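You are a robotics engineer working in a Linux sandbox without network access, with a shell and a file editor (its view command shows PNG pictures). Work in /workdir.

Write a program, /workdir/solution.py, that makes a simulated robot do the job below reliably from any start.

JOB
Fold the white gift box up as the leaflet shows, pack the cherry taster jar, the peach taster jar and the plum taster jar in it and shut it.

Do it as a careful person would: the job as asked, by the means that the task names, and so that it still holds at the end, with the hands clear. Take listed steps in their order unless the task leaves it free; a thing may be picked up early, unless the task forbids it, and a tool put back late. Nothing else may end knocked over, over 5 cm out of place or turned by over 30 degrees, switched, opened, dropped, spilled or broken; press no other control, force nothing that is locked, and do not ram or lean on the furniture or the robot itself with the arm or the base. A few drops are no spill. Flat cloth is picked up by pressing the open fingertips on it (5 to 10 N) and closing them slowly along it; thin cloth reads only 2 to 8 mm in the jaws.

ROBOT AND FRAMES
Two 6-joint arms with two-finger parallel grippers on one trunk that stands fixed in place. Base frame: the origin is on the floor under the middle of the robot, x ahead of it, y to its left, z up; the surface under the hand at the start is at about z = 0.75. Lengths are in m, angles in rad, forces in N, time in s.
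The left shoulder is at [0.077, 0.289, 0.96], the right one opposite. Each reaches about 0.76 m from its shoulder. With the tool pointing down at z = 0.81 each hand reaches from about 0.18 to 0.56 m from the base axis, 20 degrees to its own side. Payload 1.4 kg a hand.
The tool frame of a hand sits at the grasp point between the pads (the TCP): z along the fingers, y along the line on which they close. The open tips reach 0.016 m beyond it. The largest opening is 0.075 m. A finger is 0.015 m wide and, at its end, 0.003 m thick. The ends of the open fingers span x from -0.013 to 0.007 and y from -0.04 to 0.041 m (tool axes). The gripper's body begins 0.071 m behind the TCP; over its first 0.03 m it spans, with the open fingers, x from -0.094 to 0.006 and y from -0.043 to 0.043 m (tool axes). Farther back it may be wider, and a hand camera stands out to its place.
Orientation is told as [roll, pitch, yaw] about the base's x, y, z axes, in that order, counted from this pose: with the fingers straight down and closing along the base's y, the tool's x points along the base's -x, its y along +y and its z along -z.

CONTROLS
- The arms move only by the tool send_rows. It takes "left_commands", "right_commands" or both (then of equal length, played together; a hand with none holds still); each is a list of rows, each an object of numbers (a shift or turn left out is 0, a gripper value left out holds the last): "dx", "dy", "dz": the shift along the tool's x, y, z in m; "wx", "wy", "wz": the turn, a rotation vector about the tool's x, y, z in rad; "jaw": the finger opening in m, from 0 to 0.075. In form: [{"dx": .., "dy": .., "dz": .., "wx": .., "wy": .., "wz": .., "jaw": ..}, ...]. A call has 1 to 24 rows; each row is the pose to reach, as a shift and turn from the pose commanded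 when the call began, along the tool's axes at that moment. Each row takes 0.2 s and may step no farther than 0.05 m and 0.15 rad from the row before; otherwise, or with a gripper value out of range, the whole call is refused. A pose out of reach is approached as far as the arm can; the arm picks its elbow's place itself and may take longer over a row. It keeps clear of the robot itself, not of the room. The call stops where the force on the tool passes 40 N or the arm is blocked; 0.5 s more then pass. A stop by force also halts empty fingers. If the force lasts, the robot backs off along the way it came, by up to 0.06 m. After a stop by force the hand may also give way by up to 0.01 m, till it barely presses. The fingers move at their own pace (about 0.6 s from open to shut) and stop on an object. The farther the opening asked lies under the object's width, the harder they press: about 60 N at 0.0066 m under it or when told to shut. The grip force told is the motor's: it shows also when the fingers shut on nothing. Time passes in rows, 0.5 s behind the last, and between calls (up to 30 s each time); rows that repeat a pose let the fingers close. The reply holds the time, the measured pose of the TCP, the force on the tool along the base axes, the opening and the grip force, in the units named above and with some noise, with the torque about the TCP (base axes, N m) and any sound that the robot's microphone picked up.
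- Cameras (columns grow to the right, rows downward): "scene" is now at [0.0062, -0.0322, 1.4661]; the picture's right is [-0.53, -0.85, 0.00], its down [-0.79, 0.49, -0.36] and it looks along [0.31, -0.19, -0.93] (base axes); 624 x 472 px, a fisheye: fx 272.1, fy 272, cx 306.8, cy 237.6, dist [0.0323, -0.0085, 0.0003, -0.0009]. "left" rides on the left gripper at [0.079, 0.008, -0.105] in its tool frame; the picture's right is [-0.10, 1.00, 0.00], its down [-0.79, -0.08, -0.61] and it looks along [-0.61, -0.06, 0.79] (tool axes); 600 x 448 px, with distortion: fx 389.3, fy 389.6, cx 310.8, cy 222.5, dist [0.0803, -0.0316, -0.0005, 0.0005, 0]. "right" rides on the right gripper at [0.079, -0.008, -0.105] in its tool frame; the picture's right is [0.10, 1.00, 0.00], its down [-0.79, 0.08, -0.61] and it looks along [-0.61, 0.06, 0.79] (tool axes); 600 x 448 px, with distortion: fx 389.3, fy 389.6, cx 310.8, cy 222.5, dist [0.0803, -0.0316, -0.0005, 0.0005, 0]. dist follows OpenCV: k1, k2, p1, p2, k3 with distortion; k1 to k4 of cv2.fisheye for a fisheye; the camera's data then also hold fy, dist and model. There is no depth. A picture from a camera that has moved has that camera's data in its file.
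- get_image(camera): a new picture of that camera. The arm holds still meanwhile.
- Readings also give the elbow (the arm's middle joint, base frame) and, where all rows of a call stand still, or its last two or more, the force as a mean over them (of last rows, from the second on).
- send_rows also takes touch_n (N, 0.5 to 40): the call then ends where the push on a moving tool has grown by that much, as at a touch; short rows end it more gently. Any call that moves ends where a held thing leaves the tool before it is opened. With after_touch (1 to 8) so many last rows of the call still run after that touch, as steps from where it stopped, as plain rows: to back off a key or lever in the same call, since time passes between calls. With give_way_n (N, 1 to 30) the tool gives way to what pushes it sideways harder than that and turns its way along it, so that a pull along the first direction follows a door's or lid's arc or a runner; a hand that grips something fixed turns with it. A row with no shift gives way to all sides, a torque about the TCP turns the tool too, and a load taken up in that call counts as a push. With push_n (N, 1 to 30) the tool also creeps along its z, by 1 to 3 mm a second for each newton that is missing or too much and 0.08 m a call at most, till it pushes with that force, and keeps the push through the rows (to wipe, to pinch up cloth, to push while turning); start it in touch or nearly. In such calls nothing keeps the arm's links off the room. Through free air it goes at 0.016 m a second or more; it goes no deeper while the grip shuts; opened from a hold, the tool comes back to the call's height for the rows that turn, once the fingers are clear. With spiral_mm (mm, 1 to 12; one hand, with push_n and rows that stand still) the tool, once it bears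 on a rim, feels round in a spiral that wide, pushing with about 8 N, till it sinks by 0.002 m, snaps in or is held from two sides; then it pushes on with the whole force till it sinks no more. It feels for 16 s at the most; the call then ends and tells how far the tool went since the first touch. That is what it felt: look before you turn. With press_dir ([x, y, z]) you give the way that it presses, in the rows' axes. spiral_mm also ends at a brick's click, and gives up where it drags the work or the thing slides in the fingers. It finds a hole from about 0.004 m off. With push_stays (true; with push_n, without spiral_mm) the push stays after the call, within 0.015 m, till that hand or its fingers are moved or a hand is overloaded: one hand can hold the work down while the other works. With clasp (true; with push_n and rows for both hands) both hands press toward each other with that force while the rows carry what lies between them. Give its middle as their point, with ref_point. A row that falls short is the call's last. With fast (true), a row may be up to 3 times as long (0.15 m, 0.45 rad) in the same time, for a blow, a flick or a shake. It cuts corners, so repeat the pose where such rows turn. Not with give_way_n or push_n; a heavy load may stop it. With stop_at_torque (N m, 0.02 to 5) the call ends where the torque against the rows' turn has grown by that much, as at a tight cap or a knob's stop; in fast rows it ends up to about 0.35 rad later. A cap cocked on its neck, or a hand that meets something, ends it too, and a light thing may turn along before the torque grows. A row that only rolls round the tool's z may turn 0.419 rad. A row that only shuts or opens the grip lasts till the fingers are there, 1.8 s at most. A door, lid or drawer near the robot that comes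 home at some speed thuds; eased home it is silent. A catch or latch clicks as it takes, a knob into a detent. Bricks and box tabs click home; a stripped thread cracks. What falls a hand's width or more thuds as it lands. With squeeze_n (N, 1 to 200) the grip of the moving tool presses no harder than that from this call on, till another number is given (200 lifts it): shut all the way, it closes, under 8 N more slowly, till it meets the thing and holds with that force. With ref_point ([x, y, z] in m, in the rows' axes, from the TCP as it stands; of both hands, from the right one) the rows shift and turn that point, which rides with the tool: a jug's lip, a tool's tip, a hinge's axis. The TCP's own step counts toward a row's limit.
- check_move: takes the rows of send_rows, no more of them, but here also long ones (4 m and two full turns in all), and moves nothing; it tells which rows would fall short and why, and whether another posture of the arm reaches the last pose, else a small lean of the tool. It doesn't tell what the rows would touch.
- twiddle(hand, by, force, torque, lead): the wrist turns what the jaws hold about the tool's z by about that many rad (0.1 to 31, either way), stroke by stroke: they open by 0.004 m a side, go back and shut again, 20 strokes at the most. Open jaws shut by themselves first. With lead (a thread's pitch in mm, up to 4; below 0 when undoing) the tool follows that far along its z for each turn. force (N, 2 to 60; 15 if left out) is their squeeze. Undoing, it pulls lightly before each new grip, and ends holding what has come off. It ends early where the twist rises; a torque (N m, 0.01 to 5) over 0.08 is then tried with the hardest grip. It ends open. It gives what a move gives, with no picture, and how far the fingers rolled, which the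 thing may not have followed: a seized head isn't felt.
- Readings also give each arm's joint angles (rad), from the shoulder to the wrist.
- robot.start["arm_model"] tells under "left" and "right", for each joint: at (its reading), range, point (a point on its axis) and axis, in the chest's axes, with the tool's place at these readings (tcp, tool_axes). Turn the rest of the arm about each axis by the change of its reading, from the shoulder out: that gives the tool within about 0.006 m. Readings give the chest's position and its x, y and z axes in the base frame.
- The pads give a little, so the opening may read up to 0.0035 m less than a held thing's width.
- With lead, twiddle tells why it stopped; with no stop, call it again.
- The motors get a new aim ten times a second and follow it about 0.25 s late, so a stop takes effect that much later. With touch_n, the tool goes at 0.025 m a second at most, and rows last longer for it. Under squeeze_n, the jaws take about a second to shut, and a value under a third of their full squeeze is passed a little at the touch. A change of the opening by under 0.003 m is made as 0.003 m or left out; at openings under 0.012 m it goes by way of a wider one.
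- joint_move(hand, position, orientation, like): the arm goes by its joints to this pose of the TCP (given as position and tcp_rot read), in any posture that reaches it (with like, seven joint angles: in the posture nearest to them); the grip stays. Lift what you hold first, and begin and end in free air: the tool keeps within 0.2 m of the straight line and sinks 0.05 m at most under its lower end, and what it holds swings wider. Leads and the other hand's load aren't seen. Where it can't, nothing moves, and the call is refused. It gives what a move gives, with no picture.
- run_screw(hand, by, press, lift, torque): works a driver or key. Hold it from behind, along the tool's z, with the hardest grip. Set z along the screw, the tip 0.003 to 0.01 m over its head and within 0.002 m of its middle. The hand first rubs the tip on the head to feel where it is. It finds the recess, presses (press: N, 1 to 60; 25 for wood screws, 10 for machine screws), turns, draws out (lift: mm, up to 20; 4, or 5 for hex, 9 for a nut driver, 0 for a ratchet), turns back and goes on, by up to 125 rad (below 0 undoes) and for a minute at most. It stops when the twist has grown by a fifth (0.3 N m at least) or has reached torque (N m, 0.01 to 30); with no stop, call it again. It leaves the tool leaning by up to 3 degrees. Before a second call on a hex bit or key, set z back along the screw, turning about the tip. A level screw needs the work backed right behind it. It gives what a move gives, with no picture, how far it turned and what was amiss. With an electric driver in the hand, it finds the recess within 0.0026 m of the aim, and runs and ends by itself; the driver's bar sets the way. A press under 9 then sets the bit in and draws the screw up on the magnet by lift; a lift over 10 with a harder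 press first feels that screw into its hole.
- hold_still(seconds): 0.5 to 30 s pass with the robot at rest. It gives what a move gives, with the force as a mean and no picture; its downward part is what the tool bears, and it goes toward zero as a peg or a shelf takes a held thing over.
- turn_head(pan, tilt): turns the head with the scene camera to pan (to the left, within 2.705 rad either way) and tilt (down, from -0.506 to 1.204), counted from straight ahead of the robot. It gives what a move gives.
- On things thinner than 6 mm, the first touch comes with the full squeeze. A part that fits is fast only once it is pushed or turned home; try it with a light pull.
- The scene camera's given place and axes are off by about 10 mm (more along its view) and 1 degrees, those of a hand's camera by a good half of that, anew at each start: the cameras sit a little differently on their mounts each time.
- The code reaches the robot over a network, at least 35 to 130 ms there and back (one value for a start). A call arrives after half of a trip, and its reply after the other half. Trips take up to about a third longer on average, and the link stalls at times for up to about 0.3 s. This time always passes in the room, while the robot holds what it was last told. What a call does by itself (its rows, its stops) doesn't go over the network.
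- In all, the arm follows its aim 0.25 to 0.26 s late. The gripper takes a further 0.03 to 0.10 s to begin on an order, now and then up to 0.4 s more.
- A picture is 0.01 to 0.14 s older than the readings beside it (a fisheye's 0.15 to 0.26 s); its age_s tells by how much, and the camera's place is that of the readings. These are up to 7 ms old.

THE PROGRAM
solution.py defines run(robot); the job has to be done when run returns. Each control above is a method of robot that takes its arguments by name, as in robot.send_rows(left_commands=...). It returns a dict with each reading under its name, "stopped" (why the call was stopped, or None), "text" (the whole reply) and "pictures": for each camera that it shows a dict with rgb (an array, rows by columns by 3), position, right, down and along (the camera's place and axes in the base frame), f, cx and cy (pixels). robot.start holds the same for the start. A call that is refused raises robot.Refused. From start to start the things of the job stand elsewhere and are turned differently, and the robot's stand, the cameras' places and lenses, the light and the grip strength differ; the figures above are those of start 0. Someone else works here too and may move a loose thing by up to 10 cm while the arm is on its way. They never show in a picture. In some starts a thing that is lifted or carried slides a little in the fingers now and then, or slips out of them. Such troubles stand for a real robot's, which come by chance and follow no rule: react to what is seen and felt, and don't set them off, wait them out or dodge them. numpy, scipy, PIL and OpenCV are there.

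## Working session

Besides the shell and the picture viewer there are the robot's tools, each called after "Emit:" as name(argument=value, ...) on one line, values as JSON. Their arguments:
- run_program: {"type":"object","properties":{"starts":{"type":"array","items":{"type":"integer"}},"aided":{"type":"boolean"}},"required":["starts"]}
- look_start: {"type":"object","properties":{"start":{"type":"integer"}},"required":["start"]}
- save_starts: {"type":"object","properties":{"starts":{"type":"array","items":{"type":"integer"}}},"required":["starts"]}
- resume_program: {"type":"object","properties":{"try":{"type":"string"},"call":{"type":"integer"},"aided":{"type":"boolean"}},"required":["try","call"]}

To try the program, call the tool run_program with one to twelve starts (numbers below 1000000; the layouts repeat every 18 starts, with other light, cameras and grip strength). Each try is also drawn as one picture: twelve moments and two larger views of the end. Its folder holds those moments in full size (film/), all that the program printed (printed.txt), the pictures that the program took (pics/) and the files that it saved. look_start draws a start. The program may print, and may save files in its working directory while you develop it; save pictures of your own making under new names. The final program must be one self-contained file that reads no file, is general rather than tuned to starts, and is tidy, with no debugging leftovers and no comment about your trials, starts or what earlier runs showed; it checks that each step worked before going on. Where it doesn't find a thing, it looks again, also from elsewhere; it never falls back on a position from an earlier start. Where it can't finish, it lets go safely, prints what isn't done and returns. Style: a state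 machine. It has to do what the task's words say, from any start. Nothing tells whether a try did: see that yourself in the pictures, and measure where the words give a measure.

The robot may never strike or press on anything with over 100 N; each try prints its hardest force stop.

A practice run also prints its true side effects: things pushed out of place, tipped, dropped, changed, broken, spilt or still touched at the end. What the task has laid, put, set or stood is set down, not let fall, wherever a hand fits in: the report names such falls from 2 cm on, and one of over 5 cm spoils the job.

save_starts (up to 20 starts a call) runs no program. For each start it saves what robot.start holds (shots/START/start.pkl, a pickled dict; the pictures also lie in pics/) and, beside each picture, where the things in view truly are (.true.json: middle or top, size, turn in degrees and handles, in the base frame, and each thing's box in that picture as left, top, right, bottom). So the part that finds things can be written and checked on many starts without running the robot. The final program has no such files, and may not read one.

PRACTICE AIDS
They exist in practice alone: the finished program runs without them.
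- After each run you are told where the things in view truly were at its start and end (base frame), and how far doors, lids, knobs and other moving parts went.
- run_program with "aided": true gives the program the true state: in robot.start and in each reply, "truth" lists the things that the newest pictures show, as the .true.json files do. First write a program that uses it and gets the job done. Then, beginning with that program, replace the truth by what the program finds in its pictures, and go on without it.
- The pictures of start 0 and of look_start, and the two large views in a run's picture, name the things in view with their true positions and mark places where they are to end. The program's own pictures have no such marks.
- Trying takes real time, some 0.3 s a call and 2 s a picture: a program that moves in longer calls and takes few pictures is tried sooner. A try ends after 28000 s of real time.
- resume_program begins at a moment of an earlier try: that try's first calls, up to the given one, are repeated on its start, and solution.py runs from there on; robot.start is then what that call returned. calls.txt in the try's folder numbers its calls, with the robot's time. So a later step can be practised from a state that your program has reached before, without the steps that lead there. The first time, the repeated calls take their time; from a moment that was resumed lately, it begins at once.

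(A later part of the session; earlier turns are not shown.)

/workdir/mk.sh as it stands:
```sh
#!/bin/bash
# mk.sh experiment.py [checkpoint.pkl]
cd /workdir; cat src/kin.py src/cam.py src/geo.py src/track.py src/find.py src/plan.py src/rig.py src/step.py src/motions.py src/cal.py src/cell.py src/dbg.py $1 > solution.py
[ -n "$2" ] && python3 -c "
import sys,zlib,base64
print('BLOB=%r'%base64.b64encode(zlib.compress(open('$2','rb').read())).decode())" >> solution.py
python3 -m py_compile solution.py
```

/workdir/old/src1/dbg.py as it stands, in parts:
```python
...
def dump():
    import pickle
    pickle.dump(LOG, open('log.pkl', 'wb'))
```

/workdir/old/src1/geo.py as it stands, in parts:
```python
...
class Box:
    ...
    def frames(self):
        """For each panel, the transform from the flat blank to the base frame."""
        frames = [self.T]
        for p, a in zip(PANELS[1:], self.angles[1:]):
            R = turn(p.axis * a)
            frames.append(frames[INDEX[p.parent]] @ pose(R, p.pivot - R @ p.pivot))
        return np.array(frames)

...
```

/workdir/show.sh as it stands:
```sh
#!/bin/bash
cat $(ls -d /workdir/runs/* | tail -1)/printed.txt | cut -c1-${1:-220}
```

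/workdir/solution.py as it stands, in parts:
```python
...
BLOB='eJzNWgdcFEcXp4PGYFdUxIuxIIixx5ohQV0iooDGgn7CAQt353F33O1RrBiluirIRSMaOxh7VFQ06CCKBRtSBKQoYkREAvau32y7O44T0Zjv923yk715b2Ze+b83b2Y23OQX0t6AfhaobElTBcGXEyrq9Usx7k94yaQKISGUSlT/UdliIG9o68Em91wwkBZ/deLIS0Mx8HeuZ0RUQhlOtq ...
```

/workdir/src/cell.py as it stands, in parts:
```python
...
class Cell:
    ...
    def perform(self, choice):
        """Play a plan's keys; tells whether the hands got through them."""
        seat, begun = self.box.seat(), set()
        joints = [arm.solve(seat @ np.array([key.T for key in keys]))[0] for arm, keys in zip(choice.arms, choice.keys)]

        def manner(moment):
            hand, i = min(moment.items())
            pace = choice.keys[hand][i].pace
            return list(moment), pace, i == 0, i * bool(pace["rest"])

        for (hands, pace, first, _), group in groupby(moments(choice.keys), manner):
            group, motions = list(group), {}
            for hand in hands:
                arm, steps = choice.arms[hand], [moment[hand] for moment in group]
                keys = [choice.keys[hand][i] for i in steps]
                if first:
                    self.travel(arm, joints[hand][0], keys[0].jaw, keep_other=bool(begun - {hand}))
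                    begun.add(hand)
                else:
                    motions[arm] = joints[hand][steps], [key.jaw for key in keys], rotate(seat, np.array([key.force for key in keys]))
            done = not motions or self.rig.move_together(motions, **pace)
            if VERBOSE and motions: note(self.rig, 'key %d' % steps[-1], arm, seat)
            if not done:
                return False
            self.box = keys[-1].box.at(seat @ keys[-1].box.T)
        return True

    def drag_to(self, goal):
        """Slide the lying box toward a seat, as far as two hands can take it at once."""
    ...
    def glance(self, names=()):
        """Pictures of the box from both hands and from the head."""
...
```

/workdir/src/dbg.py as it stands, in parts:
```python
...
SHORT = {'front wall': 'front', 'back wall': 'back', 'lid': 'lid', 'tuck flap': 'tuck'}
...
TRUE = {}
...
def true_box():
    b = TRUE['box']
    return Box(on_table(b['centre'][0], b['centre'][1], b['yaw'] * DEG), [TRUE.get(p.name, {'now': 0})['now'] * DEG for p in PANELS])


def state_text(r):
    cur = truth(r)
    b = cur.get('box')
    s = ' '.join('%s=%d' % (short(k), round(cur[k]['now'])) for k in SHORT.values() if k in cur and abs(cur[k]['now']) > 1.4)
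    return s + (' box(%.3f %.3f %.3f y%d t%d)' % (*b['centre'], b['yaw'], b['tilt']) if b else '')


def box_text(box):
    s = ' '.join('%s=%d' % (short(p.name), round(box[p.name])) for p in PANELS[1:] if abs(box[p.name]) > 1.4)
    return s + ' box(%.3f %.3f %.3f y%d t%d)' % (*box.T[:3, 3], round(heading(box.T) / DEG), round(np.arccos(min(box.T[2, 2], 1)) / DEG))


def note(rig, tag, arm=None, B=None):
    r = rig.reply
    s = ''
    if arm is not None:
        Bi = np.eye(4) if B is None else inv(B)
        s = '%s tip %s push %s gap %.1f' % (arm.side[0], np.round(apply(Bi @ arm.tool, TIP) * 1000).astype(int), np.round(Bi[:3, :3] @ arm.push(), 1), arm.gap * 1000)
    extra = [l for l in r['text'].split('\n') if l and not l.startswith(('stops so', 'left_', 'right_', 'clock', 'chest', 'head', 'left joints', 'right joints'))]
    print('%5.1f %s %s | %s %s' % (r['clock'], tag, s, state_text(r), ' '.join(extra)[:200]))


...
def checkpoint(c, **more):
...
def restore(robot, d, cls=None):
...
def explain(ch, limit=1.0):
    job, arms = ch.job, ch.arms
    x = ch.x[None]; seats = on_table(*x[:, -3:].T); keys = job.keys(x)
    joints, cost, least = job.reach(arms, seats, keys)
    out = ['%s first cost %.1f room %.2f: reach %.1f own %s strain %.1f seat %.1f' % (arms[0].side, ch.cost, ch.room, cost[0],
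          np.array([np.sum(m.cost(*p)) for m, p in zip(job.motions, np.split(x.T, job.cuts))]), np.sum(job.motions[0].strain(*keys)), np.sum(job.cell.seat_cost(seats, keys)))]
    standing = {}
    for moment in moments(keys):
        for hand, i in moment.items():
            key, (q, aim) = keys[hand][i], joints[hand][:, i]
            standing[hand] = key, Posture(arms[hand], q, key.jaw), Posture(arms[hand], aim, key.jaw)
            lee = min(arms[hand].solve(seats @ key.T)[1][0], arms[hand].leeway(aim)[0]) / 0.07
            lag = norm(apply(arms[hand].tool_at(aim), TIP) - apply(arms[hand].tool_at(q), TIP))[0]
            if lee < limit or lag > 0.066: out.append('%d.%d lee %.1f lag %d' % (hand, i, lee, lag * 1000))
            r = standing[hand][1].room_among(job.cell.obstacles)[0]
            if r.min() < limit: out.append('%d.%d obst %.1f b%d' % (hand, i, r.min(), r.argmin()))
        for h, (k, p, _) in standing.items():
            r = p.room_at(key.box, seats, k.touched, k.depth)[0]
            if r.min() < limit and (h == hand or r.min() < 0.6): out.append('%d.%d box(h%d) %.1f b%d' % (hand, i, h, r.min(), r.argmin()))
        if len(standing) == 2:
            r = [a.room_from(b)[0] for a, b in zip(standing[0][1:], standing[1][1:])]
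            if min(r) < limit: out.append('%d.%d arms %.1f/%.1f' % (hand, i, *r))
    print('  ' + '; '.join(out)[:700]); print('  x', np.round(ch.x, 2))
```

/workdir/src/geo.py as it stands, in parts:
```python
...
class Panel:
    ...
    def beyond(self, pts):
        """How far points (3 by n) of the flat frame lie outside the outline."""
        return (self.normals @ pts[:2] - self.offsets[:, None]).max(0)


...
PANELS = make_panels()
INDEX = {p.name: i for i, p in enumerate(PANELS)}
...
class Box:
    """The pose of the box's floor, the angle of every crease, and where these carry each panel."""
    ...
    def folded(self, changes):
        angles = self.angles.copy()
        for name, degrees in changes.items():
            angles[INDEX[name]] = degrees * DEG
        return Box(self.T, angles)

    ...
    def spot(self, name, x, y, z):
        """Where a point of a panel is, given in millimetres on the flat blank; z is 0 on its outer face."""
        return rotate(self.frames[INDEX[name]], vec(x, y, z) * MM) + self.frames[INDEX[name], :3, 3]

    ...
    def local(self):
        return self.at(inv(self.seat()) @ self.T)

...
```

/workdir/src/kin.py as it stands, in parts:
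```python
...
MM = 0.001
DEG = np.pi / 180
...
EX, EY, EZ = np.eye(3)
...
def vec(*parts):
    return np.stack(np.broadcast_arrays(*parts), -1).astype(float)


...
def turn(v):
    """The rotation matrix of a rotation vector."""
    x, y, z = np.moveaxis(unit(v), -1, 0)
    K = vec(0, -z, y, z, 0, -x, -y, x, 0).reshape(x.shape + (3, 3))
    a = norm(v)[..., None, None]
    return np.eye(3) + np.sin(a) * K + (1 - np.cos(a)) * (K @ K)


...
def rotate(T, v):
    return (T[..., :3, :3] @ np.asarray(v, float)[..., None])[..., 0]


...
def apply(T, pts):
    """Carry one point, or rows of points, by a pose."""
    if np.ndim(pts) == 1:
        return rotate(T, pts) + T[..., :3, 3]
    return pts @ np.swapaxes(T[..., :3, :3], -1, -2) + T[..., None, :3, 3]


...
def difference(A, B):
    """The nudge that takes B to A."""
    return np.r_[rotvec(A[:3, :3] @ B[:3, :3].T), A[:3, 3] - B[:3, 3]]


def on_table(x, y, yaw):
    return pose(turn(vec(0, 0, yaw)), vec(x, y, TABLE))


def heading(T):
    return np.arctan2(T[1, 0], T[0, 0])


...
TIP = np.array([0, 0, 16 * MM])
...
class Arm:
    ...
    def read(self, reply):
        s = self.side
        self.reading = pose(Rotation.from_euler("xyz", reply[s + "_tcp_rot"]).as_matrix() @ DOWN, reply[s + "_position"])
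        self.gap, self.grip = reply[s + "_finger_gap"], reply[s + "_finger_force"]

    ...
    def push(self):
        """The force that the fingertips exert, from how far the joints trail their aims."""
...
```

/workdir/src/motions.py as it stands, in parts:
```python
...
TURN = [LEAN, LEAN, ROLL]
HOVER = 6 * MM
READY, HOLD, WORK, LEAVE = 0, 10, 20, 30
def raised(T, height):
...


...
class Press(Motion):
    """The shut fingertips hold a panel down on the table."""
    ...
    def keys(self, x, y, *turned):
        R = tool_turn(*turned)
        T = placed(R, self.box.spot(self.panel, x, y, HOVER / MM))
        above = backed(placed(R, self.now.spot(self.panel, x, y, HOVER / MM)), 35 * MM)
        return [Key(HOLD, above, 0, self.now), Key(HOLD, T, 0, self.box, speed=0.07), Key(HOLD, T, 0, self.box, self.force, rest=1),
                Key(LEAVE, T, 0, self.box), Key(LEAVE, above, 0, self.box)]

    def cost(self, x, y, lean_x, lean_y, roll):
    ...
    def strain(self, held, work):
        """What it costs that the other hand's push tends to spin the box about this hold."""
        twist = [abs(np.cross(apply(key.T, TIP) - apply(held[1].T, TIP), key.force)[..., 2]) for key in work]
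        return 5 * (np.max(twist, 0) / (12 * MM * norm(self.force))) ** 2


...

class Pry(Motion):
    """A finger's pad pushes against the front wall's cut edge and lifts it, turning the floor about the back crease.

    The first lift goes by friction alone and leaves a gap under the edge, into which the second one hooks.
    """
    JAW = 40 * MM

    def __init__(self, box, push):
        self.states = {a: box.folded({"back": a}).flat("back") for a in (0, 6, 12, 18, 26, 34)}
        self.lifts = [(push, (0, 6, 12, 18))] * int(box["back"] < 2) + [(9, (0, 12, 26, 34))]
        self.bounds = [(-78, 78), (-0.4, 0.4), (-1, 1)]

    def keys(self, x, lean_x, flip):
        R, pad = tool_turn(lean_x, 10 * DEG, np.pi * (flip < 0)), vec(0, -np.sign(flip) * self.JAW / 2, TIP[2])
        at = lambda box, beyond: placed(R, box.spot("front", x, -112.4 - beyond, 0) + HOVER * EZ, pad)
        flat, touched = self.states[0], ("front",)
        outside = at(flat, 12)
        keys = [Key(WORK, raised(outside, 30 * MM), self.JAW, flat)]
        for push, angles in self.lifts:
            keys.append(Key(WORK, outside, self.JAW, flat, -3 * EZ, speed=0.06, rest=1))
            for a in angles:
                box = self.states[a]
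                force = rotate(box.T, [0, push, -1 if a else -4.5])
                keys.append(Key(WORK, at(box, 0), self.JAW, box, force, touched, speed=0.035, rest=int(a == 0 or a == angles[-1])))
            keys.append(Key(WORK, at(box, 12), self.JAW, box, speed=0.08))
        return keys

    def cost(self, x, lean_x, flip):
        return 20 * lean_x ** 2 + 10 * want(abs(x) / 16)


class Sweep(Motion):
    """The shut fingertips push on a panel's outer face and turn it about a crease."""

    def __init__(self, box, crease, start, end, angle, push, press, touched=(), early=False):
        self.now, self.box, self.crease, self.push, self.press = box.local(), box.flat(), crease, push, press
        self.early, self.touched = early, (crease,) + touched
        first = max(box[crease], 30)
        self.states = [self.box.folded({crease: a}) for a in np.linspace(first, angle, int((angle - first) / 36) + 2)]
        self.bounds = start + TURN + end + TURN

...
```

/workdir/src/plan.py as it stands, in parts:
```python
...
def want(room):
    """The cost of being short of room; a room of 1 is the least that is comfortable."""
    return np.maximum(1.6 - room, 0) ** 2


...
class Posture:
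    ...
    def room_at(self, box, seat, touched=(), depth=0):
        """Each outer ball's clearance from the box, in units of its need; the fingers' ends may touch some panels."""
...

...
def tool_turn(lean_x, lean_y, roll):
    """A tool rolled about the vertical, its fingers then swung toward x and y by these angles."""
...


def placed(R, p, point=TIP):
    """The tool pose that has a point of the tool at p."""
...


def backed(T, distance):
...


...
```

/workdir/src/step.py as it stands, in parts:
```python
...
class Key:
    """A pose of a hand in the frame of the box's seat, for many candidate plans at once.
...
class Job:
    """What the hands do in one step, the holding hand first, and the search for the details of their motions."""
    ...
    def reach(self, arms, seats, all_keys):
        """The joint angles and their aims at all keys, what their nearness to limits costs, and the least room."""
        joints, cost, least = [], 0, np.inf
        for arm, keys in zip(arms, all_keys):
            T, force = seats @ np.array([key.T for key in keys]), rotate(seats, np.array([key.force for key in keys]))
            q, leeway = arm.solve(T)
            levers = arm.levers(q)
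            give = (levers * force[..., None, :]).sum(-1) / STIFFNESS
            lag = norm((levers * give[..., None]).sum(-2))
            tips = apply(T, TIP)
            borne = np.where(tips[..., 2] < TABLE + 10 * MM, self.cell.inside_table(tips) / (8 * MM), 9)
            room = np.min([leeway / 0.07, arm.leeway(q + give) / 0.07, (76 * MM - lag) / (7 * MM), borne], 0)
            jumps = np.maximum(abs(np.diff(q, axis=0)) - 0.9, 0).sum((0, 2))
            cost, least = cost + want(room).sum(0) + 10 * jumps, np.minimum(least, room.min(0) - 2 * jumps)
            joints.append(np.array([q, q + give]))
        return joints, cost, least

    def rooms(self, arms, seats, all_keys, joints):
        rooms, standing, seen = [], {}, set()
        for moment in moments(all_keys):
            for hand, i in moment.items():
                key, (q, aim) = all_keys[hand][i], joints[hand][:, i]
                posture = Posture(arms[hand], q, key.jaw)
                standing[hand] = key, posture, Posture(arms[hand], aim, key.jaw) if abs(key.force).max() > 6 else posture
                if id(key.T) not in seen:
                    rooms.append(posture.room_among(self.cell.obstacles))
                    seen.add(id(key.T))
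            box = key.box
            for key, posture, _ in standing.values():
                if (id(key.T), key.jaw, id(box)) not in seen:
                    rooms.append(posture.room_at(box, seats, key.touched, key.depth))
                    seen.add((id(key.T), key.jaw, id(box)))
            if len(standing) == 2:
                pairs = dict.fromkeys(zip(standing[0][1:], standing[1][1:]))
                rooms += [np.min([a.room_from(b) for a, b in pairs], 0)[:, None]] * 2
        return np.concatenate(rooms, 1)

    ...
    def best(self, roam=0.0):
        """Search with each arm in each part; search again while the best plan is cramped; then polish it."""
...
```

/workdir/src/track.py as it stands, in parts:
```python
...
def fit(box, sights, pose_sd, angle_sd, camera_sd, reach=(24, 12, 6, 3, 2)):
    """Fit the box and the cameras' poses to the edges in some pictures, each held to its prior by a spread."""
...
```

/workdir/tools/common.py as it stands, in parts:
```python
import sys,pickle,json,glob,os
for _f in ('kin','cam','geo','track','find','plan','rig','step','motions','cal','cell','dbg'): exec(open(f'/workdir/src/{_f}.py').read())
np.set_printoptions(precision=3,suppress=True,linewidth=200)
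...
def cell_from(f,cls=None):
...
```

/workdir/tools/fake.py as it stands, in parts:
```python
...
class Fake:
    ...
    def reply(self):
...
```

Emit:
resume_program(try="024_start2", call=50, aided=true)

```text
start 2: the program crashed; ended at 184 s after 51 calls; force stops 0; side effects: jam box back is still touched; picture: runs/027_start2/film.png
truly, at the start (base frame, m): white gift box middle [0.389, 0.171, 0.751], turned -64.0 degrees; cherry taster jar middle [0.385, -0.25, 0.773], turned -68.0 degrees; white gift box inside top [0.393, 0.173, 0.753], turned -64.0 degrees; peach taster jar middle [0.459, -0.22, 0.773], turned -68.0 degrees; plum taster jar middle [0.533, -0.189, 0.773], turned -68.0 degrees; white gift box front wall middle [0.315, 0.136, 0.751], turned to 0.0 degrees (shut 90.0, open 0.0); white gift box right front ear middle [0.365, 0.035, 0.751], turned to -0.0 degrees (shut 90.0, open 0.0); white gift box left front ear middle [0.267, 0.238, 0.751], turned to -0.0 degrees (shut 90.0, open 0.0); white gift box right outer wall middle [0.443, 0.06, 0.751], turned to -0.0 degrees (shut 90.0, open 0.0); white gift box left outer wall middle [0.335, 0.283, 0.751], turned to -0.0 degrees (shut 90.0, open 0.0); white gift box back wall middle [0.463, 0.207, 0.751], turned to -0.0 degrees (shut 90.0, open 0.0); white gift box right wall top middle [0.458, 0.029, 0.751], turned to -0.0 degrees (shut 90.0, open 0.0); white gift box left wall top middle [0.32, 0.313, 0.751], turned to -0.0 degrees (shut 90.0, open 0.0); white gift box right back ear middle [0.51, 0.105, 0.751], turned to 0.0 degrees (shut 90.0, open 0.0); white gift box right inner wall middle [0.472, 0.0, 0.751], turned to -0.0 degrees (shut 90.0, open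 0.0); white gift box left back ear middle [0.412, 0.308, 0.751], turned to 0.0 degrees (shut 90.0, open 0.0)
truly, at the end (base frame, m): white gift box middle [0.389, 0.172, 0.752], turned -64.0 degrees; white gift box inside top [0.393, 0.173, 0.753], turned -64.0 degrees; plum taster jar middle [0.533, -0.189, 0.773], turned -68.0 degrees; white gift box back wall middle [0.463, 0.207, 0.751], turned to -0.0 degrees (shut 90.0, open 0.0); white gift box right back ear middle [0.511, 0.105, 0.752], turned to 0.0 degrees (shut 90.0, open 0.0); white gift box front wall middle [0.315, 0.136, 0.752], turned to -0.0 degrees (shut 90.0, open 0.0); white gift box right front ear middle [0.366, 0.035, 0.752], turned to 0.0 degrees (shut 90.0, open 0.0); white gift box lid middle [0.535, 0.242, 0.752], turned to 0.0 degrees (shut 90.0, open 0.0); white gift box right outer wall middle [0.443, 0.06, 0.752], turned to 0.6 degrees (shut 90.0, open 0.0); white gift box right lid wing middle [0.581, 0.148, 0.752], turned to 0.0 degrees (shut 90.0, open 0.0); white gift box right wall top middle [0.458, 0.029, 0.752], turned to -0.0 degrees (shut 90.0, open 0.0); white gift box left back ear middle [0.413, 0.308, 0.752], turned to 0.0 degrees (shut 90.0, open 0.0); white gift box right inner wall middle [0.472, 0.0, 0.753], turned to -0.0 degrees (shut 90.0, open 0.0); white gift box left lid wing middle [0.49, 0.336, 0.752], turned to 0.0 degrees (shut 90.0, open 0.0); white gift box left outer wall middle [0.335, 0.283, 0.752], turned to 0.5 degrees (shut 90.0, open 0.0); white gift box left front ear middle [0.267, 0.238, 0.752], turned to 0.0 degrees (shut 90.0, open 0.0)
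truly, parts that move: white gift box front wall turns from 90 (shut) to 0 (open) degrees: 0 at the start, 0 to 4.1 on the way, -0 at the end; white gift box right front ear turns from 90 (shut) to 0 (open) degrees: -0 at the start, -0 to -0 on the way, 0 at the end; white gift box left front ear turns from 90 (shut) to 0 (open) degrees: -0 at the start, -0 to -0 on the way, 0 at the end; white gift box right outer wall turns from 90 (shut) to 0 (open) degrees: -0 at the start, -0 to 1.8 on the way, 0.6 at the end; white gift box left outer wall turns from 90 (shut) to 0 (open) degrees: -0 at the start, -0 to 0.5 on the way, 0.5 at the end; white gift box back wall turns from 90 (shut) to 0 (open) degrees: -0 at the start, -0 to 10.2 on the way, -0 at the end; white gift box right wall top turns from 90 (shut) to 0 (open) degrees: -0 at the start, -0 to -0 on the way, -0 at the end; white gift box left wall top turns from 90 (shut) to 0 (open) degrees: -0 at the start, -0 to -0 on the way, -0 at the end
lean 10 jaw 40 roll 180: tip -106.3 0.2 push [-0.2  5.4 -2.8] | B1.0 F-0.0 z4 B2.7 F0.6 z10 B3.8 F1.3 z13 B5.3 F1.9 z18 B6.9 F2.7 z24 B8.6 F3.6 z29 B9.6 F4.0 z33 [0.39, 0.172, 0.76] -64.0
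lean 0 jaw 40 roll 180: tip -106.0 1.3 push [-0.1  5.7 -3.2] | B1.3 F0.7 z6 B1.8 F0.7 z7 B3.0 F1.0 z11 B0.0 F1.1 z22 [0.389, 0.171, 0.752] -64.0
lean 4 jaw 40 roll 180: tip -105.8 -0.5 push [ 0.   5.4 -2.3] | B1.7 F-0.0 z6 B3.3 F0.8 z10 B3.8 F1.1 z13 B4.9 F1.6 z16 B7.2 F2.6 z24 B7.8 F3.0 z26 B10.2 F4.1 z34 [0.39, 0.172, 0.761] -64.0
lean 25 jaw 40 roll 180: tip -106.7 1.4 push [ 0.   4.6 -2.2] | B1.0 F-0.0 z5 B3.0 F0.9 z12 B-0.0 F1.2 z28 [0.389, 0.171, 0.752] -64.0
lean -5 jaw 40 roll 180: tip -77.6 2.5 push [-0.   2.8 -3.1] | B-0.0 F-0.0 z10 [0.389, 0.172, 0.752] -64.0
lean 20 jaw 0 roll 180: tip -82.1 12.9 push [ 0.2  0.9 -0.9] | B-0.0 F-0.0 z26 [0.389, 0.172, 0.752] -64.0
Traceback (most recent call last):
  File "solution.py", line 1507, in run
    c.travel(R,q(R,T),jaw)
    ~~~~~~~~^^^^^^^^^^^^^^
  File "solution.py", line 1242, in travel
    raise Trouble("no free way for the %s arm" % arm.side)
<run_path>.Trouble: no free way for the right arm
```

```bash
cd /workdir && python3 - <<'E'
s=open('src/motions.py').read()
a=s.index('class Pry'); 
s=s[:a]+'''class Pry(Motion):
    """A finger's pad pushes against the front wall's cut edge and lifts it by friction, turning the floor about the back crease."""
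    JAW = 40 * MM

    def __init__(self, box, push):
        self.states, self.push = [box.folded({"back": a}).flat("back") for a in (0, 8, 16, 24, 32)], push
        self.bounds = [(-78, 78), (-0.4, 0.4), (-1, 1)]

    def keys(self, x, lean_x, flip):
        R, pad = tool_turn(lean_x, 6 * DEG, np.pi * (flip < 0)), vec(0, -np.sign(flip) * self.JAW / 2, TIP[2])
        at = lambda box, beyond: placed(R, box.spot("front", x, -112.4 - beyond, 0) + HOVER * EZ, pad)
        flat, last, touched = self.states[0], self.states[-1], ("front",)
        outside, edge = at(flat, 12), at(flat, 0)
        keys = [Key(WORK, raised(outside, 30 * MM), self.JAW, flat), Key(WORK, outside, self.JAW, flat, -4.5 * EZ, speed=0.06, rest=1),
                Key(WORK, edge, self.JAW, flat, [0, 5, -6], touched, speed=0.04),
                Key(WORK, edge, self.JAW, flat, [0, self.push, -5], touched, speed=0.04)]
        keys += [Key(WORK, at(box, 0), self.JAW, box, rotate(box.T, [0, self.push, -0.5]), touched, speed=0.04) for box in self.states[1:]]
        return keys + [Key(WORK, at(last, 12), self.JAW, last, speed=0.08)]

    def cost(self, x, lean_x, flip):
        return 30 * lean_x ** 2 + 10 * want(abs(x) / 16)


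class Sweep(Motion):
    """The shut fingertips push on a panel's outer face and turn it about its crease."""

    def __init__(self, box, crease, start, end, angle, push, press, touched=(), early=False):
        self.now, self.box, self.crease, self.push, self.press = box.local(), box.flat(), crease, push, press
        self.early, self.touched = early, (crease,) + touched
        first = max(box[crease], 30)
        self.states = [self.box.folded({crease: a}) for a in np.linspace(first, angle, int((angle - first) / 36) + 2)]
        self.bounds = start + TURN + end + TURN

    def keys(self, *numbers):
        k = INDEX[self.crease]
        start, end = np.array(numbers[:5]), np.array(numbers[5:])
        keys = self.entry(*start)
        for box, t in zip(self.states, np.linspace(0, 1, len(self.states))):
            x, y, *turned = start + t * (end - start)
            R, normal, out = tool_turn(*turned), box.frames[k, :3, 2], rotate(box.frames[k], PANELS[k].out)
            wedge = np.clip(-R[..., 2] @ normal, 0, 0.7)[..., None]
            T = placed(R, box.spot(self.crease, x, y, -4))
            stage = HOLD + 1 if self.early and t == 0 else WORK
            keys.append(Key(stage, T, 0, box, self.push * (normal - wedge * out), self.touched, speed=0.08))
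        return keys + [Key(WORK, T, 0, box, normal * self.press, self.touched, rest=5),
                       Key(WORK, backed(T, 20 * MM), 0, box, touched=self.touched), Key(WORK, backed(T, 75 * MM), 0, box)]

    def entry(self, x, y, *turned):
        """The way behind the panel, along the fingers."""
        box, stage = (self.now, READY) if self.early else (self.box, WORK)
        R = tool_turn(*turned)
        inside = box.spot(self.crease, x, y, -18)
        inside[..., 2] = np.maximum(inside[..., 2], HOVER)
        T = placed(R, inside)
        return [Key(stage, backed(T, 50 * MM), 0, box), Key(stage, backed(T, 20 * MM), 0, box, speed=0.08), Key(stage, T, 0, box, speed=0.08)]

    def cost(self, *numbers):
        return 0.3 * sum((a - b) ** 2 for a, b in zip(numbers[2:5], numbers[7:]))
'''
s=s.replace('''        above = backed(placed(R, self.now.spot(self.panel, x, y, HOVER / MM)), 35 * MM)
        return [Key(HOLD, above, 0, self.now), Key(HOLD, T, 0, self.box, speed=0.07), Key(HOLD, T, 0, self.box, self.force, rest=1),
                Key(LEAVE, T, 0, self.box), Key(LEAVE, above, 0, self.box)]
''','''        touch = placed(R, self.now.spot(self.panel, x, y, 8))
        above = backed(touch, 35 * MM)
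        return [Key(HOLD, above, 0, self.now), Key(HOLD, touch, 0, self.now), Key(HOLD + 1, T, 0, self.box, self.force, speed=0.06, rest=1),
                Key(LEAVE, T, 0, None), Key(LEAVE, above, 0, None)]
''').replace("apply(held[1].T, TIP), key.force","apply(held[2].T, TIP), key.force")
s=s.replace("HOVER = 6 * MM","HOVER = 7 * MM")
open('src/motions.py','w').write(s)
s=open('src/step.py').read()
s=s.replace("            box = key.box\n","            box = key.box or box\n")
s=s.replace("(76 * MM - lag) / (7 * MM)","(78 * MM - lag) / (7 * MM)")
open('src/step.py','w').write(s)
s=open('src/cell.py').read()
s=s.replace("            self.box = keys[-1].box.at(seat @ keys[-1].box.T)","            if keys[-1].box:\n                self.box = keys[-1].box.at(seat @ keys[-1].box.T)")
open('src/cell.py','w').write(s)
s=open('src/dbg.py').read()
s=s.replace("        for h, (k, p, _) in standing.items():\n            r = p.room_at(key.box,","        box = key.box or box\n        for h, (k, p, _) in standing.items():\n            r = p.room_at(box,")
open('src/dbg.py','w').write(s)
s=open('src/plan.py').read()
s=s.replace("    return np.maximum(1.6 - room, 0) ** 2","    return np.maximum(1.6 - room, 0) ** 2 + 20 * np.clip(0.8 - room, 0, 0.5) ** 2")
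open('src/plan.py','w').write(s)
E
cat > tools/t7.py <<'E'
exec(open('/workdir/tools/common.py').read())
for f in ('runs/024_start2/cp50.pkl',):
    c=cell_from(f); b=c.box; v=b.folded({'back':13}); v=v.at(b.T@v.flat('back').T); w=v.folded({'front':48}); u=v.folded({'front':97})
    for name,st,job in (('B pry',b,lambda b:(Press(b,'back',(-80,80),(60,100),vec(0,-3,-21)),Pry(b,10.5))),
        ('F sweep',v,lambda b:(Press(b,'floor',(-80,80),(-20,15),vec(0,0,-20)),Sweep(b,'front',[(-80,80),(-105,-95)],[(-80,80),(-102,-92)],100,4,4,early=True))),
        ('F crease',w,lambda b:(Press(b,'floor',(-80,80),(15,45),vec(0,0,-18)),Sweep(b,'front',[(-80,80),(-105,-95)],[(-80,80),(-102,-92)],172,4,9))),
        ('B sweep',u,lambda b:(Press(b,'floor',(-215,215),(-40,40),vec(0,0,-20)),Sweep(b,'back',[(-125,125),(160,255)],[(-80,80),(85,105)],172,2.5,10,('lid','tuck',('wing',1),('wing',-1))))),
        ):
      for roam in (0,):
        t0=time.time(); c.box=st; ch=Job(c,*job(st)).best(roam); print(name,roam,'%.1fs'%(time.time()-t0)); explain(ch)
E
python3 tools/t7.py
```

```text
B pry 0 3.2s
  left first cost 1.2 room 0.81: reach 0.8 own [0.065 0.167] strain 0.1 seat 0.0; 0.2 lee 8.2 lag 67; 1.3 lee 6.6 lag 68; 1.4 lee 6.0 lag 72
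  x [38.23 66.64 -0.01 -0.18 -3.88 40.95  0.07 -0.91  0.38  0.17 -1.13]
F sweep 0 18.9s
  left first cost 1.5 room 1.04: reach 0.0 own [0.117 0.007] strain 0.1 seat 0.0
  x [  54.59    9.89    0.12   -0.21    0.72   66.82 -105.     -0.58    0.67    3.19   62.13  -98.82   -0.62    0.6     3.06    0.38    0.17   -1.13]
F crease 0 5.9s
  left first cost 0.0 room 1.61: reach 0.0 own [0.011 0.007] strain 0.0 seat 0.0
  x [  28.87   42.82    0.     -0.07    0.09   28.45 -102.82   -0.28    0.57    2.86   29.43  -95.9    -0.17    0.65    2.93    0.38    0.17   -1.13]
B sweep 0 16.3s
  right first cost 9.2 room 0.85: reach 0.6 own [0.031 3.317] strain 4.0 seat 0.0; 0.2 lee 3.9 lag 71; 1.5 box(h1) 1.0 b43
  x [166.87 -40.    -0.13  -0.01   1.13 125.   249.74   0.49   0.57  -0.18  33.57 101.14   0.22  -0.64   2.91   0.38   0.17  -1.13]
```

```bash
cd /workdir && python3 - <<'E'
s=open('src/motions.py').read()
s=s.replace('''    def __init__(self, box, crease, start, end, angle, push, press, touched=(), early=False):''','''    def __init__(self, box, crease, start, end, angle, push, press, touched=(), early=False, shape=None):''')
s=s.replace('''        self.states = [self.box.folded({crease: a}) for a in np.linspace(first, angle, int((angle - first) / 36) + 2)]
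''','''        shape = shape or (lambda a: {crease: a})
        self.states = [self.box.folded(shape(a)) for a in np.linspace(first, angle, int((angle - first) / 36) + 2)]
''')
s=s.replace('''            x, y, *turned = start + t * (end - start)
            R, normal''','''            x, y, *turned = np.r_[start[:2] + t * t * (end - start)[:2], start[2:] + t * (end - start)[2:]]
            R, normal''')
s=s.replace('''        return 0.3 * sum((a - b) ** 2 for a, b in zip(numbers[2:5], numbers[7:]))
''','''        start, end = np.array(numbers[:5]), np.array(numbers[5:])
        spots = [(start + t * (end - start))[:2] * MM for t in np.linspace(0, 1, 5)]
        off_card = [np.min([PANELS[INDEX[name]].beyond(spot) for name in self.touched], 0) for spot in spots]
        return 0.3 * ((end - start)[2:] ** 2).sum(0) + 10 * want(-off_card[0] / (4.5 * MM)) + want(-np.max(off_card, 0) / (3 * MM) + 1)
''')
open('src/motions.py','w').write(s)
s=open('src/dbg.py').read()
s+='''

def aided_look(c, names=()):
    sights = c.glance(names)
    t = TRUE['box']
    angles = true_box().angles
    flat = Box(np.eye(4), angles)
    tilt = flat.folded({'back': t['tilt']}).flat('back').T if t['tilt'] else np.eye(4)
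    seat = on_table(*(np.array(t['centre'][:2]) + c.more['gauge'][:2] - (turn(t['yaw'] * DEG * EZ) @ tilt[:3, 3])[:2]), t['yaw'] * DEG + c.more['gauge'][2])
    guess = Box(seat @ tilt, angles)
    r = fit(guess, sights, [0.02, 0.02, 0.02, 0.004, 0.004, 0.002], np.full(len(PANELS), 0.015), [np.repeat([0.004, 0.001], 3)] * len(sights), (8, 5, 3, 2))
    c.box = r.box
    pickle.dump(dict(guess=(guess.T, guess.angles), fit=(r.box.T, r.box.angles), sights=[(s.view.__dict__, s.T, s.hidden > 0) for s in sights]), open('look%d.pkl' % c.rig.robot.n, 'wb'))
    print('look %d: %s share %.2f off %s' % (c.rig.robot.n, box_text(c.box), r.share, np.round(difference(r.box.T, guess.T) * [57, 57, 57, 1000, 1000, 1000], 1)))


def do(c, name, make, roam=0.15, names=()):
    for _ in range(4):
        ch = Job(c, *make(c.box)).best()
        print(name); explain(ch)
        if ch.room > 0.5: break
        far = Job(c, *make(c.box)).best(roam); explain(far)
        c.drag_to(far.seat); aided_look(c)
    ok = c.perform(ch)
    if not ok: print('STOPPED', c.rig.reply['stopped'])
    aided_look(c, names); checkpoint(c, **c.more)
'''
s=s.replace("for k in SHORT.values() if k in cur and abs(cur[k]['now']) > 1.4)","for k in SHORT.values() if k in cur and abs(cur[k]['now']) > 2.4)")
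s=s.replace("    return s + (' box(%.3f %.3f %.3f y%d t%d)' % (*b['centre'], b['yaw'], b['tilt']) if b else '')","    return s + (' (%d %d y%d t%d)' % (*np.round(np.array(b['centre'][:2]) * 1000), b['yaw'], b['tilt']) if b else '')")
s=s.replace("s = '%s tip %s push %s gap %.1f' % (arm.side[0], np.round(apply(Bi @ arm.tool, TIP) * 1000).astype(int), np.round(Bi[:3, :3] @ arm.push(), 1), arm.gap * 1000)",
 "s = '%s %d,%d,%d F %d,%d,%d g%d' % (arm.side[0], *np.round(apply(Bi @ arm.tool, TIP) * 1000), *np.round(Bi[:3, :3] @ arm.push()), round(arm.gap * 1000))")
s=s.replace("print('%5.1f %s %s | %s %s' % (r['clock'],","print('%d %s %s | %s %s' % (r['clock'],")
open('src/dbg.py','w').write(s)
E
cat > src/jobs.py <<'E'


LID_PARTS = ("lid", "tuck", ("wing", 1), ("wing", -1))
ALONG_WALL = (-80, 80)


def pry_job(box):
    return Press(box, "back", ALONG_WALL, (60, 100), vec(0, -3, -21)), Pry(box, 10.5)


def raise_front_job(box):
    return (Press(box, "floor", ALONG_WALL, (-20, 15), -20 * EZ),
            Sweep(box, "front", [ALONG_WALL, (-105, -95)], [ALONG_WALL, (-102, -92)], 100, 4, 4, early=True))


def crease_front_job(box):
    return (Press(box, "floor", ALONG_WALL, (15, 45), -18 * EZ),
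            Sweep(box, "front", [ALONG_WALL, (-105, -95)], [ALONG_WALL, (-102, -92)], 172, 4, 9))


def crease_back_job(box):
    shape = lambda a: {"back": a, "lid": box["lid"] - 2 * max(a - 149, 0)}
    return (Press(box, "floor", (-215, 215), (-40, 40), -20 * EZ),
            Sweep(box, "back", [(-125, 125), (150, 255)], [ALONG_WALL, (85, 105)], 172, 2.5, 12, LID_PARTS, shape=shape))
E
sed -i "s/'motions','cal'/'motions','jobs','cal'/" tools/common.py; sed -i 's#src/motions.py#src/motions.py src/jobs.py#' mk.sh
cat > exp/e18.py <<'E'
def run(robot):
    c=restore(robot,BLOB); t=TRUE['box']
    c.more['gauge']=np.r_[c.box.T[:2,3]-t['centre'][:2],heading(c.box.T)-t['yaw']*DEG]
    for _ in range(3):
        if c.box['back']<8: do(c,'pry',pry_job,names=('back',))
    do(c,'raise front',raise_front_job,names=('front',))
    do(c,'crease front',crease_front_job,names=('front',))
    do(c,'crease back',crease_back_job,names=('back','lid'))
E
./mk.sh exp/e18.py runs/024_start2/cp50.pkl
```

```text
(no output)
```

Emit:
resume_program(try="024_start2", call=50, aided=true)

```text
start 2: the program ran to its end; ended at 658 s after 173 calls; force stops 0; side effects: none; picture: runs/028_start2/film.png
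truly, at the start (base frame, m): white gift box middle [0.389, 0.171, 0.751], turned -64.0 degrees; cherry taster jar middle [0.385, -0.25, 0.773], turned -68.0 degrees; white gift box inside top [0.393, 0.173, 0.753], turned -64.0 degrees; peach taster jar middle [0.459, -0.22, 0.773], turned -68.0 degrees; plum taster jar middle [0.533, -0.189, 0.773], turned -68.0 degrees; white gift box front wall middle [0.315, 0.136, 0.751], turned to 0.0 degrees (shut 90.0, open 0.0); white gift box right front ear middle [0.365, 0.035, 0.751], turned to -0.0 degrees (shut 90.0, open 0.0); white gift box left front ear middle [0.267, 0.238, 0.751], turned to -0.0 degrees (shut 90.0, open 0.0); white gift box right outer wall middle [0.443, 0.06, 0.751], turned to -0.0 degrees (shut 90.0, open 0.0); white gift box left outer wall middle [0.335, 0.283, 0.751], turned to -0.0 degrees (shut 90.0, open 0.0); white gift box back wall middle [0.463, 0.207, 0.751], turned to -0.0 degrees (shut 90.0, open 0.0); white gift box right wall top middle [0.458, 0.029, 0.751], turned to -0.0 degrees (shut 90.0, open 0.0); white gift box left wall top middle [0.32, 0.313, 0.751], turned to -0.0 degrees (shut 90.0, open 0.0); white gift box right back ear middle [0.51, 0.105, 0.751], turned to 0.0 degrees (shut 90.0, open 0.0); white gift box right inner wall middle [0.472, 0.0, 0.751], turned to -0.0 degrees (shut 90.0, open 0.0); white gift box left back ear middle [0.412, 0.308, 0.751], turned to 0.0 degrees (shut 90.0, open 0.0)
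truly, at the end (base frame, m): white gift box middle [0.341, 0.182, 0.755], turned -98.0 degrees; cherry taster jar middle [0.385, -0.25, 0.773], turned -68.0 degrees; white gift box inside top [0.345, 0.182, 0.756], turned -98.0 degrees; peach taster jar middle [0.459, -0.22, 0.773], turned -68.0 degrees; plum taster jar middle [0.533, -0.189, 0.773], turned -68.0 degrees; white gift box right wall top middle [0.319, 0.026, 0.755], turned to -0.1 degrees (shut 90.0, open 0.0); white gift box right inner wall middle [0.314, -0.006, 0.755], turned to 0.2 degrees (shut 90.0, open 0.0); white gift box right outer wall middle [0.324, 0.06, 0.755], turned to 0.0 degrees (shut 90.0, open 0.0); white gift box right back ear middle [0.405, 0.06, 0.752], turned to 0.1 degrees (shut 90.0, open 0.0); white gift box right front ear middle [0.246, 0.083, 0.76], turned to 0.0 degrees (shut 90.0, open 0.0); white gift box right lid wing middle [0.487, 0.056, 0.752], turned to 0.0 degrees (shut 90.0, open 0.0); white gift box back wall middle [0.423, 0.171, 0.752], turned to 4.2 degrees (shut 90.0, open 0.0); white gift box left front ear middle [0.278, 0.305, 0.76], turned to 0.1 degrees (shut 90.0, open 0.0); white gift box front wall middle [0.261, 0.194, 0.76], turned to 0.1 degrees (shut 90.0, open 0.0); white gift box left outer wall middle [0.359, 0.305, 0.755], turned to 0.0 degrees (shut 90.0, open 0.0); white gift box left wall top middle [0.364, 0.339, 0.755], turned to -0.0 degrees (shut 90.0, open 0.0)
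truly, parts that move: white gift box front wall turns from 90 (shut) to 0 (open) degrees: 0 at the start, -0.1 to 7.6 on the way, 0.1 at the end; white gift box right front ear turns from 90 (shut) to 0 (open) degrees: -0 at the start, -0 to -0 on the way, 0 at the end; white gift box left front ear turns from 90 (shut) to 0 (open) degrees: -0 at the start, -0 to 0.1 on the way, 0.1 at the end; white gift box right outer wall turns from 90 (shut) to 0 (open) degrees: -0 at the start, -0 to 3 on the way, 0 at the end; white gift box left outer wall turns from 90 (shut) to 0 (open) degrees: -0 at the start, -0 to 2.6 on the way, 0 at the end; white gift box back wall turns from 90 (shut) to 0 (open) degrees: -0 at the start, -0 to 22.1 on the way, 4.2 at the end; white gift box right wall top turns from 90 (shut) to 0 (open) degrees: -0 at the start, -0.2 to 0.2 on the way, -0.1 at the end; white gift box left wall top turns from 90 (shut) to 0 (open) degrees: -0 at the start, -0.1 to 0.1 on the way, -0 at the end
  0.5]
crease back
  right first cost 35.7 room -1.28: reach 0.1 own [0.085 3.41 ] strain 5.5 seat 0.0; 1.2 box(h1) -1.3 b25
  x [161.17 -24.14  -0.16  -0.13   1.14  71.94 229.57  -0.29   0.28   0.13  52.45 103.31   0.27  -0.46   2.48   0.32   0.18  -1.53]
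  right first cost 53.0 room -0.75: reach 0.0 own [0.057 0.535] strain 6.5 seat 1.1; 1.2 box(h1) -0.7 b25; 1.4 box(h1) 0.7 b11
  x [162.61 -14.75  -0.17  -0.03   1.08  70.78 243.15  -0.02   0.4    1.65  -0.59  88.18   0.22  -0.57   1.18   0.31   0.12  -1.4 ]
  drag share 1.00 cost 0.0 room 1.96 [-0.026  0.034 -0.009 -0.048  2.425 -0.033  0.004  2.403  0.193  0.014 -0.043  0.031  2.437 -0.037 -0.015  2.396  0.323  0.178 -1.535]
572 key 1 r 196,10,2 F 0,0,-5 g0 | B=5 (331 181 y-87 t0) 
574 key 4 r 237,20,2 F 2,0,-5 g0 | B=5 (321 146 y-83 t0) 
575 key 5 r 236,19,2 F 1,0,-2 g0 | B=5 (320 146 y-83 t0) 
576 key 7 r 242,19,54 F 0,0,1 g0 | B=5 (321 145 y-83 t5) 
look 198: B=5 box(0.313 0.143 0.754 y-83 t4) share 0.96 off [ 0.1 -0.5  0.1 -0.8  0.9 -0.2]
crease back
  right first cost 47.6 room -0.90: reach 0.2 own [0.187 0.559] strain 4.2 seat 0.0; 0.2 lee 11.1 lag 67; 1.2 box(h1) -0.9 b25
  x [143.4  -31.57  -0.27  -0.14   0.85  68.05 245.42  -0.08   0.42   1.89  40.2  104.74   0.34  -0.56   1.14   0.31   0.14  -1.46]
  right first cost 56.9 room -0.99: reach 0.1 own [0.138 3.173] strain 9.1 seat 1.3; 0.2 lee 13.8 lag 67; 1.2 box(h1) -1.0 b25
  x [208.85 -15.82  -0.24  -0.11   3.93  98.04 194.39  -0.5    0.3    1.23  24.13 103.63   0.18  -0.39   1.56   0.35   0.19  -1.92]
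  drag share 1.00 cost 0.0 room 1.95 [ 0.194  0.011 -0.054 -0.017  2.326 -0.074 -0.042  2.34  -0.072  0.023  0.027 -0.012  0.057  0.009  0.001  0.091  0.312  0.143 -1.457]
618 key 1 l -73,15,2 F 0,1,-3 g0 | B=5 (320 145 y-83 t0) 
620 key 4 l -97,91,1 F -1,2,-4 g0 | B=5 (341 182 y-98 t0) 
621 key 5 l -97,91,2 F -1,0,-1 g0 | B=5 (341 182 y-98 t0) 
622 key 7 l -100,95,54 F 0,0,2 g0 | B=5 (341 182 y-98 t5) 
look 209: B=5 box(0.334 0.179 0.754 y-98 t4) share 0.95 off [-0.2 -0.5  0.1  0.4  0.3 -0.4]
631 key 1 r 142,-29,18 F 0,0,-1 g0 | B=5 (341 182 y-98 t5) 
633 key 2 r 155,-31,0 F -2,-1,-19 g0 | B=5 (341 182 y-98 t0) 
644 key 7 l 39,2,7 F 0,0,1 g0 | B=4 (341 182 y-98 t0) 
646 key 8 l 37,4,2 F 0,0,-7 g0 | B=4 (341 182 y-98 t0) 
648 key 10 l 20,47,68 F -1,-1,2 g0 | B=4 (341 182 y-98 t0) 
650 key 4 r 151,-29,47 F 1,0,2 g0 | B=4 (341 182 y-98 t4) 
look 223: B=4 box(0.333 0.180 0.754 y-99 t3) share 0.95 off [-0.  -0.5  0.  -0.2  1.1  0.2]
checkpoint 223
```

```bash
cd /workdir && ./show.sh 200 | grep -v "^  x" | head -64
```

```text
pry
  left first cost 1.2 room 0.81: reach 0.8 own [0.065 0.167] strain 0.1 seat 0.0; 0.2 lee 8.2 lag 67; 1.3 lee 6.6 lag 68; 1.4 lee 6.0 lag 72
117 key 1 l 38,69,10 F 1,0,-1 g0 |  (389 171 y-64 t0) 
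119 key 2 l 35,65,-3 F 1,-1,-18 g0 |  (389 171 y-64 t0) 
126 key 1 r 41,-111,1 F 0,0,-2 g39 |  (389 171 y-64 t0) 
130 key 7 r 41,-75,60 F -1,2,14 g40 | F=8 B=18 (391 173 y-64 t18) right hand out of reach, approached as far as the arm can: row 20 (row 20: the arm would meet the other arm; short by 0.008 m and 0.01
132 key 8 r 40,-82,81 F 0,-6,15 g39 |  (389 171 y-64 t1) 
134 key 4 l 37,70,38 F -1,0,3 g0 |  (388 171 y-64 t1) 
look 64:  box(0.380 0.168 0.751 y-65 t1) share 0.95 off [ 0.1 -0.1 -0.1 -0.1  0.4  0.2]
checkpoint 64
pry
  left first cost 1.3 room 0.74: reach 1.0 own [0.085 0.073] strain 0.1 seat 0.0; 0.2 lee 4.8 lag 66; 1.3 lee 6.5 lag 68; 1.4 lee 5.9 lag 73
151 key 1 l 31,75,11 F 0,0,-2 g0 |  (388 171 y-64 t1) 
153 key 2 l 26,71,-3 F 1,-1,-17 g0 |  (388 171 y-64 t1) 
157 key 1 r 35,-111,1 F 0,0,-2 g39 |  (388 171 y-64 t0) 
162 key 7 r 35,-71,66 F 0,3,11 g40 | F=7 B=21 (392 173 y-64 t21) right hand out of reach, approached as far as the arm can: row 21 (row 21: the arm would meet the other arm; short by 0.01 m and 0.035 
164 key 8 r 35,-83,84 F 0,-4,14 g39 |  (388 171 y-64 t2) 
165 key 4 l 31,77,38 F -1,0,2 g0 | B=3 (388 171 y-64 t3) 
look 78: B=2 box(0.380 0.167 0.753 y-65 t2) share 0.95 off [ 0.2 -0.5 -0.4 -0.2 -0.4 -0. ]
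checkpoint 78
pry
  left first cost 1.1 room 0.79: reach 0.8 own [0.111 0.11 ] strain 0.0 seat 0.0; 0.2 lee 6.5 lag 66; 1.3 lee 6.6 lag 68; 1.4 lee 6.0 lag 72
182 key 1 l 35,65,11 F 1,0,-2 g0 | B=3 (388 171 y-64 t3) 
184 key 2 l 32,61,-3 F 1,-1,-18 g0 | B=3 (388 171 y-64 t3) 
188 key 1 r 37,-109,2 F 0,0,-2 g39 |  (388 171 y-64 t1) 
193 key 7 r 35,-70,68 F 0,2,11 g40 | F=7 B=22 lO=3 rO=3 (392 173 y-65 t22) right hand out of reach, approached as far as the arm can: row 20 (row 20: the arm would meet the other arm; short by 0.007 m
194 key 8 r 36,-81,85 F 0,-5,14 g39 | B=3 (388 171 y-64 t3) 
196 key 4 l 34,68,39 F 0,0,1 g0 | B=4 (388 171 y-64 t4) 
look 92: B=3 box(0.380 0.169 0.753 y-65 t3) share 0.95 off [ 0.3 -0.5 -0.2 -0.6  1.  -0.1]
checkpoint 92
raise front
  left first cost 97.1 room -0.90: reach 0.0 own [0.1   0.028] strain 0.0 seat 0.0; 1.2 box(h1) -0.9 b0; 0.0 box(h1) -0.9 b0; 0.1 box(h1) -0.9 b0
  left first cost 97.7 room -0.89: reach 0.0 own [0.351 0.062] strain 0.0 seat 0.2; 1.2 box(h1) -0.9 b22; 0.0 box(h1) -0.9 b22; 0.1 box(h1) -0.9 b22
  drag share 1.00 cost 0.1 room 1.85 [ 0.2   -0.032 -0.029  0.087  1.925 -0.004  0.069  2.013 -0.194  0.032 -0.011 -0.066  2.389 -0.124 -0.127  2.315  0.38   0.169 -1.131]
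240 key 1 l -198,35,2 F 0,0,-3 g0 |  (388 171 y-64 t0) 
241 key 4 l -202,34,2 F -2,0,-4 g0 |  (388 173 y-64 t0) 
242 key 5 l -203,33,3 F -1,0,-1 g0 |  (388 173 y-64 t0) 
244 key 7 l -199,33,56 F 0,0,1 g0 |  (388 173 y-64 t4) 
look 103: B=4 box(0.379 0.170 0.754 y-65 t4) share 0.96 off [ 0.  -0.1 -0.3 -1.3 -0.2  0.6]
raise front
  left first cost 85.1 room -0.76: reach 0.0 own [0.183 0.127] strain 0.0 seat 0.0; 1.2 box(h1) -0.8 b25; 0.0 box(h1) -0.8 b25; 0.1 box(h1) -0.8 b25
  left first cost 86.2 room -0.74: reach 0.0 own [0.169 0.1  ] strain 0.0 seat 0.2; 1.2 box(h1) -0.7 b25; 0.0 box(h1) -0.7 b25; 0.1 box(h1) -0.7 b25
  drag share 1.00 cost 0.0 room 1.91 [-0.13   0.026 -0.021 -0.003  0.491 -0.032 -0.063  0.44   0.069 -0.087 -0.027  0.032 -3.343  0.02   0.008 -3.36   0.379  0.169 -1.132]
287 key 1 r 68,-95,1 F 0,1,-7 g0 | B=4 (388 173 y-64 t0) 
288 key 4 r 79,-87,1 F 2,2,-7 g0 | B=4 (392 169 y-63 t0) 
289 key 5 r 79,-84,3 F 1,1,-5 g0 | B=4 (392 169 y-63 t0) 
290 key 7 r 84,-77,55 F 1,0,0 g0 | B=4 (392 170 y-63 t4) 
look 114: B=4 box(0.384 0.166 0.754 y-63 t4) share 0.94 off [-0.2  0.1  0.6 -0.5 -0.4  0.3]
raise front
  left first cost 81.2 room -0.75: reach 0.0 own [0.277 0.144] strain 0.1 seat 0.0; 1.2 box(h1) -0.8 b25; 0.0 box(h1) -0.8 b25; 0.1 box(h1) -0.8 b25
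  left first cost 81.1 room -0.74: reach 0.0 own [0.108 0.054] strain 0.0 seat 0.1; 1.2 box(h1) -0.7 b25; 0.0 box(h1) -0.7 b25; 0.1 box(h1) -0.7 b25; 1.3 arms 2.1/0.1; 1.4 arms 2.4/0.7; 1.5 arms 1.9/0
  drag share 1.00 cost 0.1 room 1.72 [-0.111  0.018 -0.058  0.155  1.264  0.034 -0.093  1.319  0.123 -0.084 -0.095  0.096  1.472 -0.078 -0.014  1.648  0.384  0.166 -1.099]
331 key 1 r 128,-92,2 F -1,1,-7 g0 | B=4 (392 169 y-63 t0) 
332 key 4 r 130,-89,1 F 0,2,-6 g0 | B=4 (392 169 y-62 t0) 
333 key 5 r 130,-89,2 F 0,2,-4 g0 | B=4 (392 169 y-62 t0) 
334 key 7 r 130,-77,55 F 1,0,1 g0 | B=4 (392 170 y-62 t4) 
look 125: B=4 box(0.384 0.166 0.755 y-63 t4) share 0.96 off [-0.   0.3 -0.1 -0.3 -0.4  0.9]
raise front
  left first cost 81.0 room -0.73: reach 0.0 own [0.066 0.042] strain 0.0 seat 0.0; 1.2 box(h1) -0.7 b3; 0.0 box(h1) -0.7 b3; 0.1 box(h1) -0.7 b3; 1.5 arms 1.8/0.8; 1.6 arms 1.8/0.8
  left first cost 81.3 room -0.72: reach 0.0 own [0.094 0.152] strain 0.1 seat 0.1; 1.2 box(h1) -0.7 b25; 0.0 box(h1) -0.7 b25; 0.1 box(h1) -0.7 b25; 1.3 arms 1.5/0.7; 1.5 arms 2.7/0.6; 1.6 arms 2.7/0
  drag share 1.00 cost 0.0 room 1.80 [ 0.132 -0.025 -0.111  0.054  2.619 -0.056  0.128  2.536 -0.191  0.026  0.027 -0.009  1.204  0.055 -0.049  1.219  0.384  0.166 -1.094]
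379 key 1 l -191,28,2 F 0,0,-3 g0 |  (392 170 y-62 t0) 
380 key 4 l -192,28,2 F 0,1,-2 g0 |  (392 170 y-62 t0) 
381 key 5 l -192,28,2 F 0,0,0 g0 |  (392 170 y-62 t0) 
```

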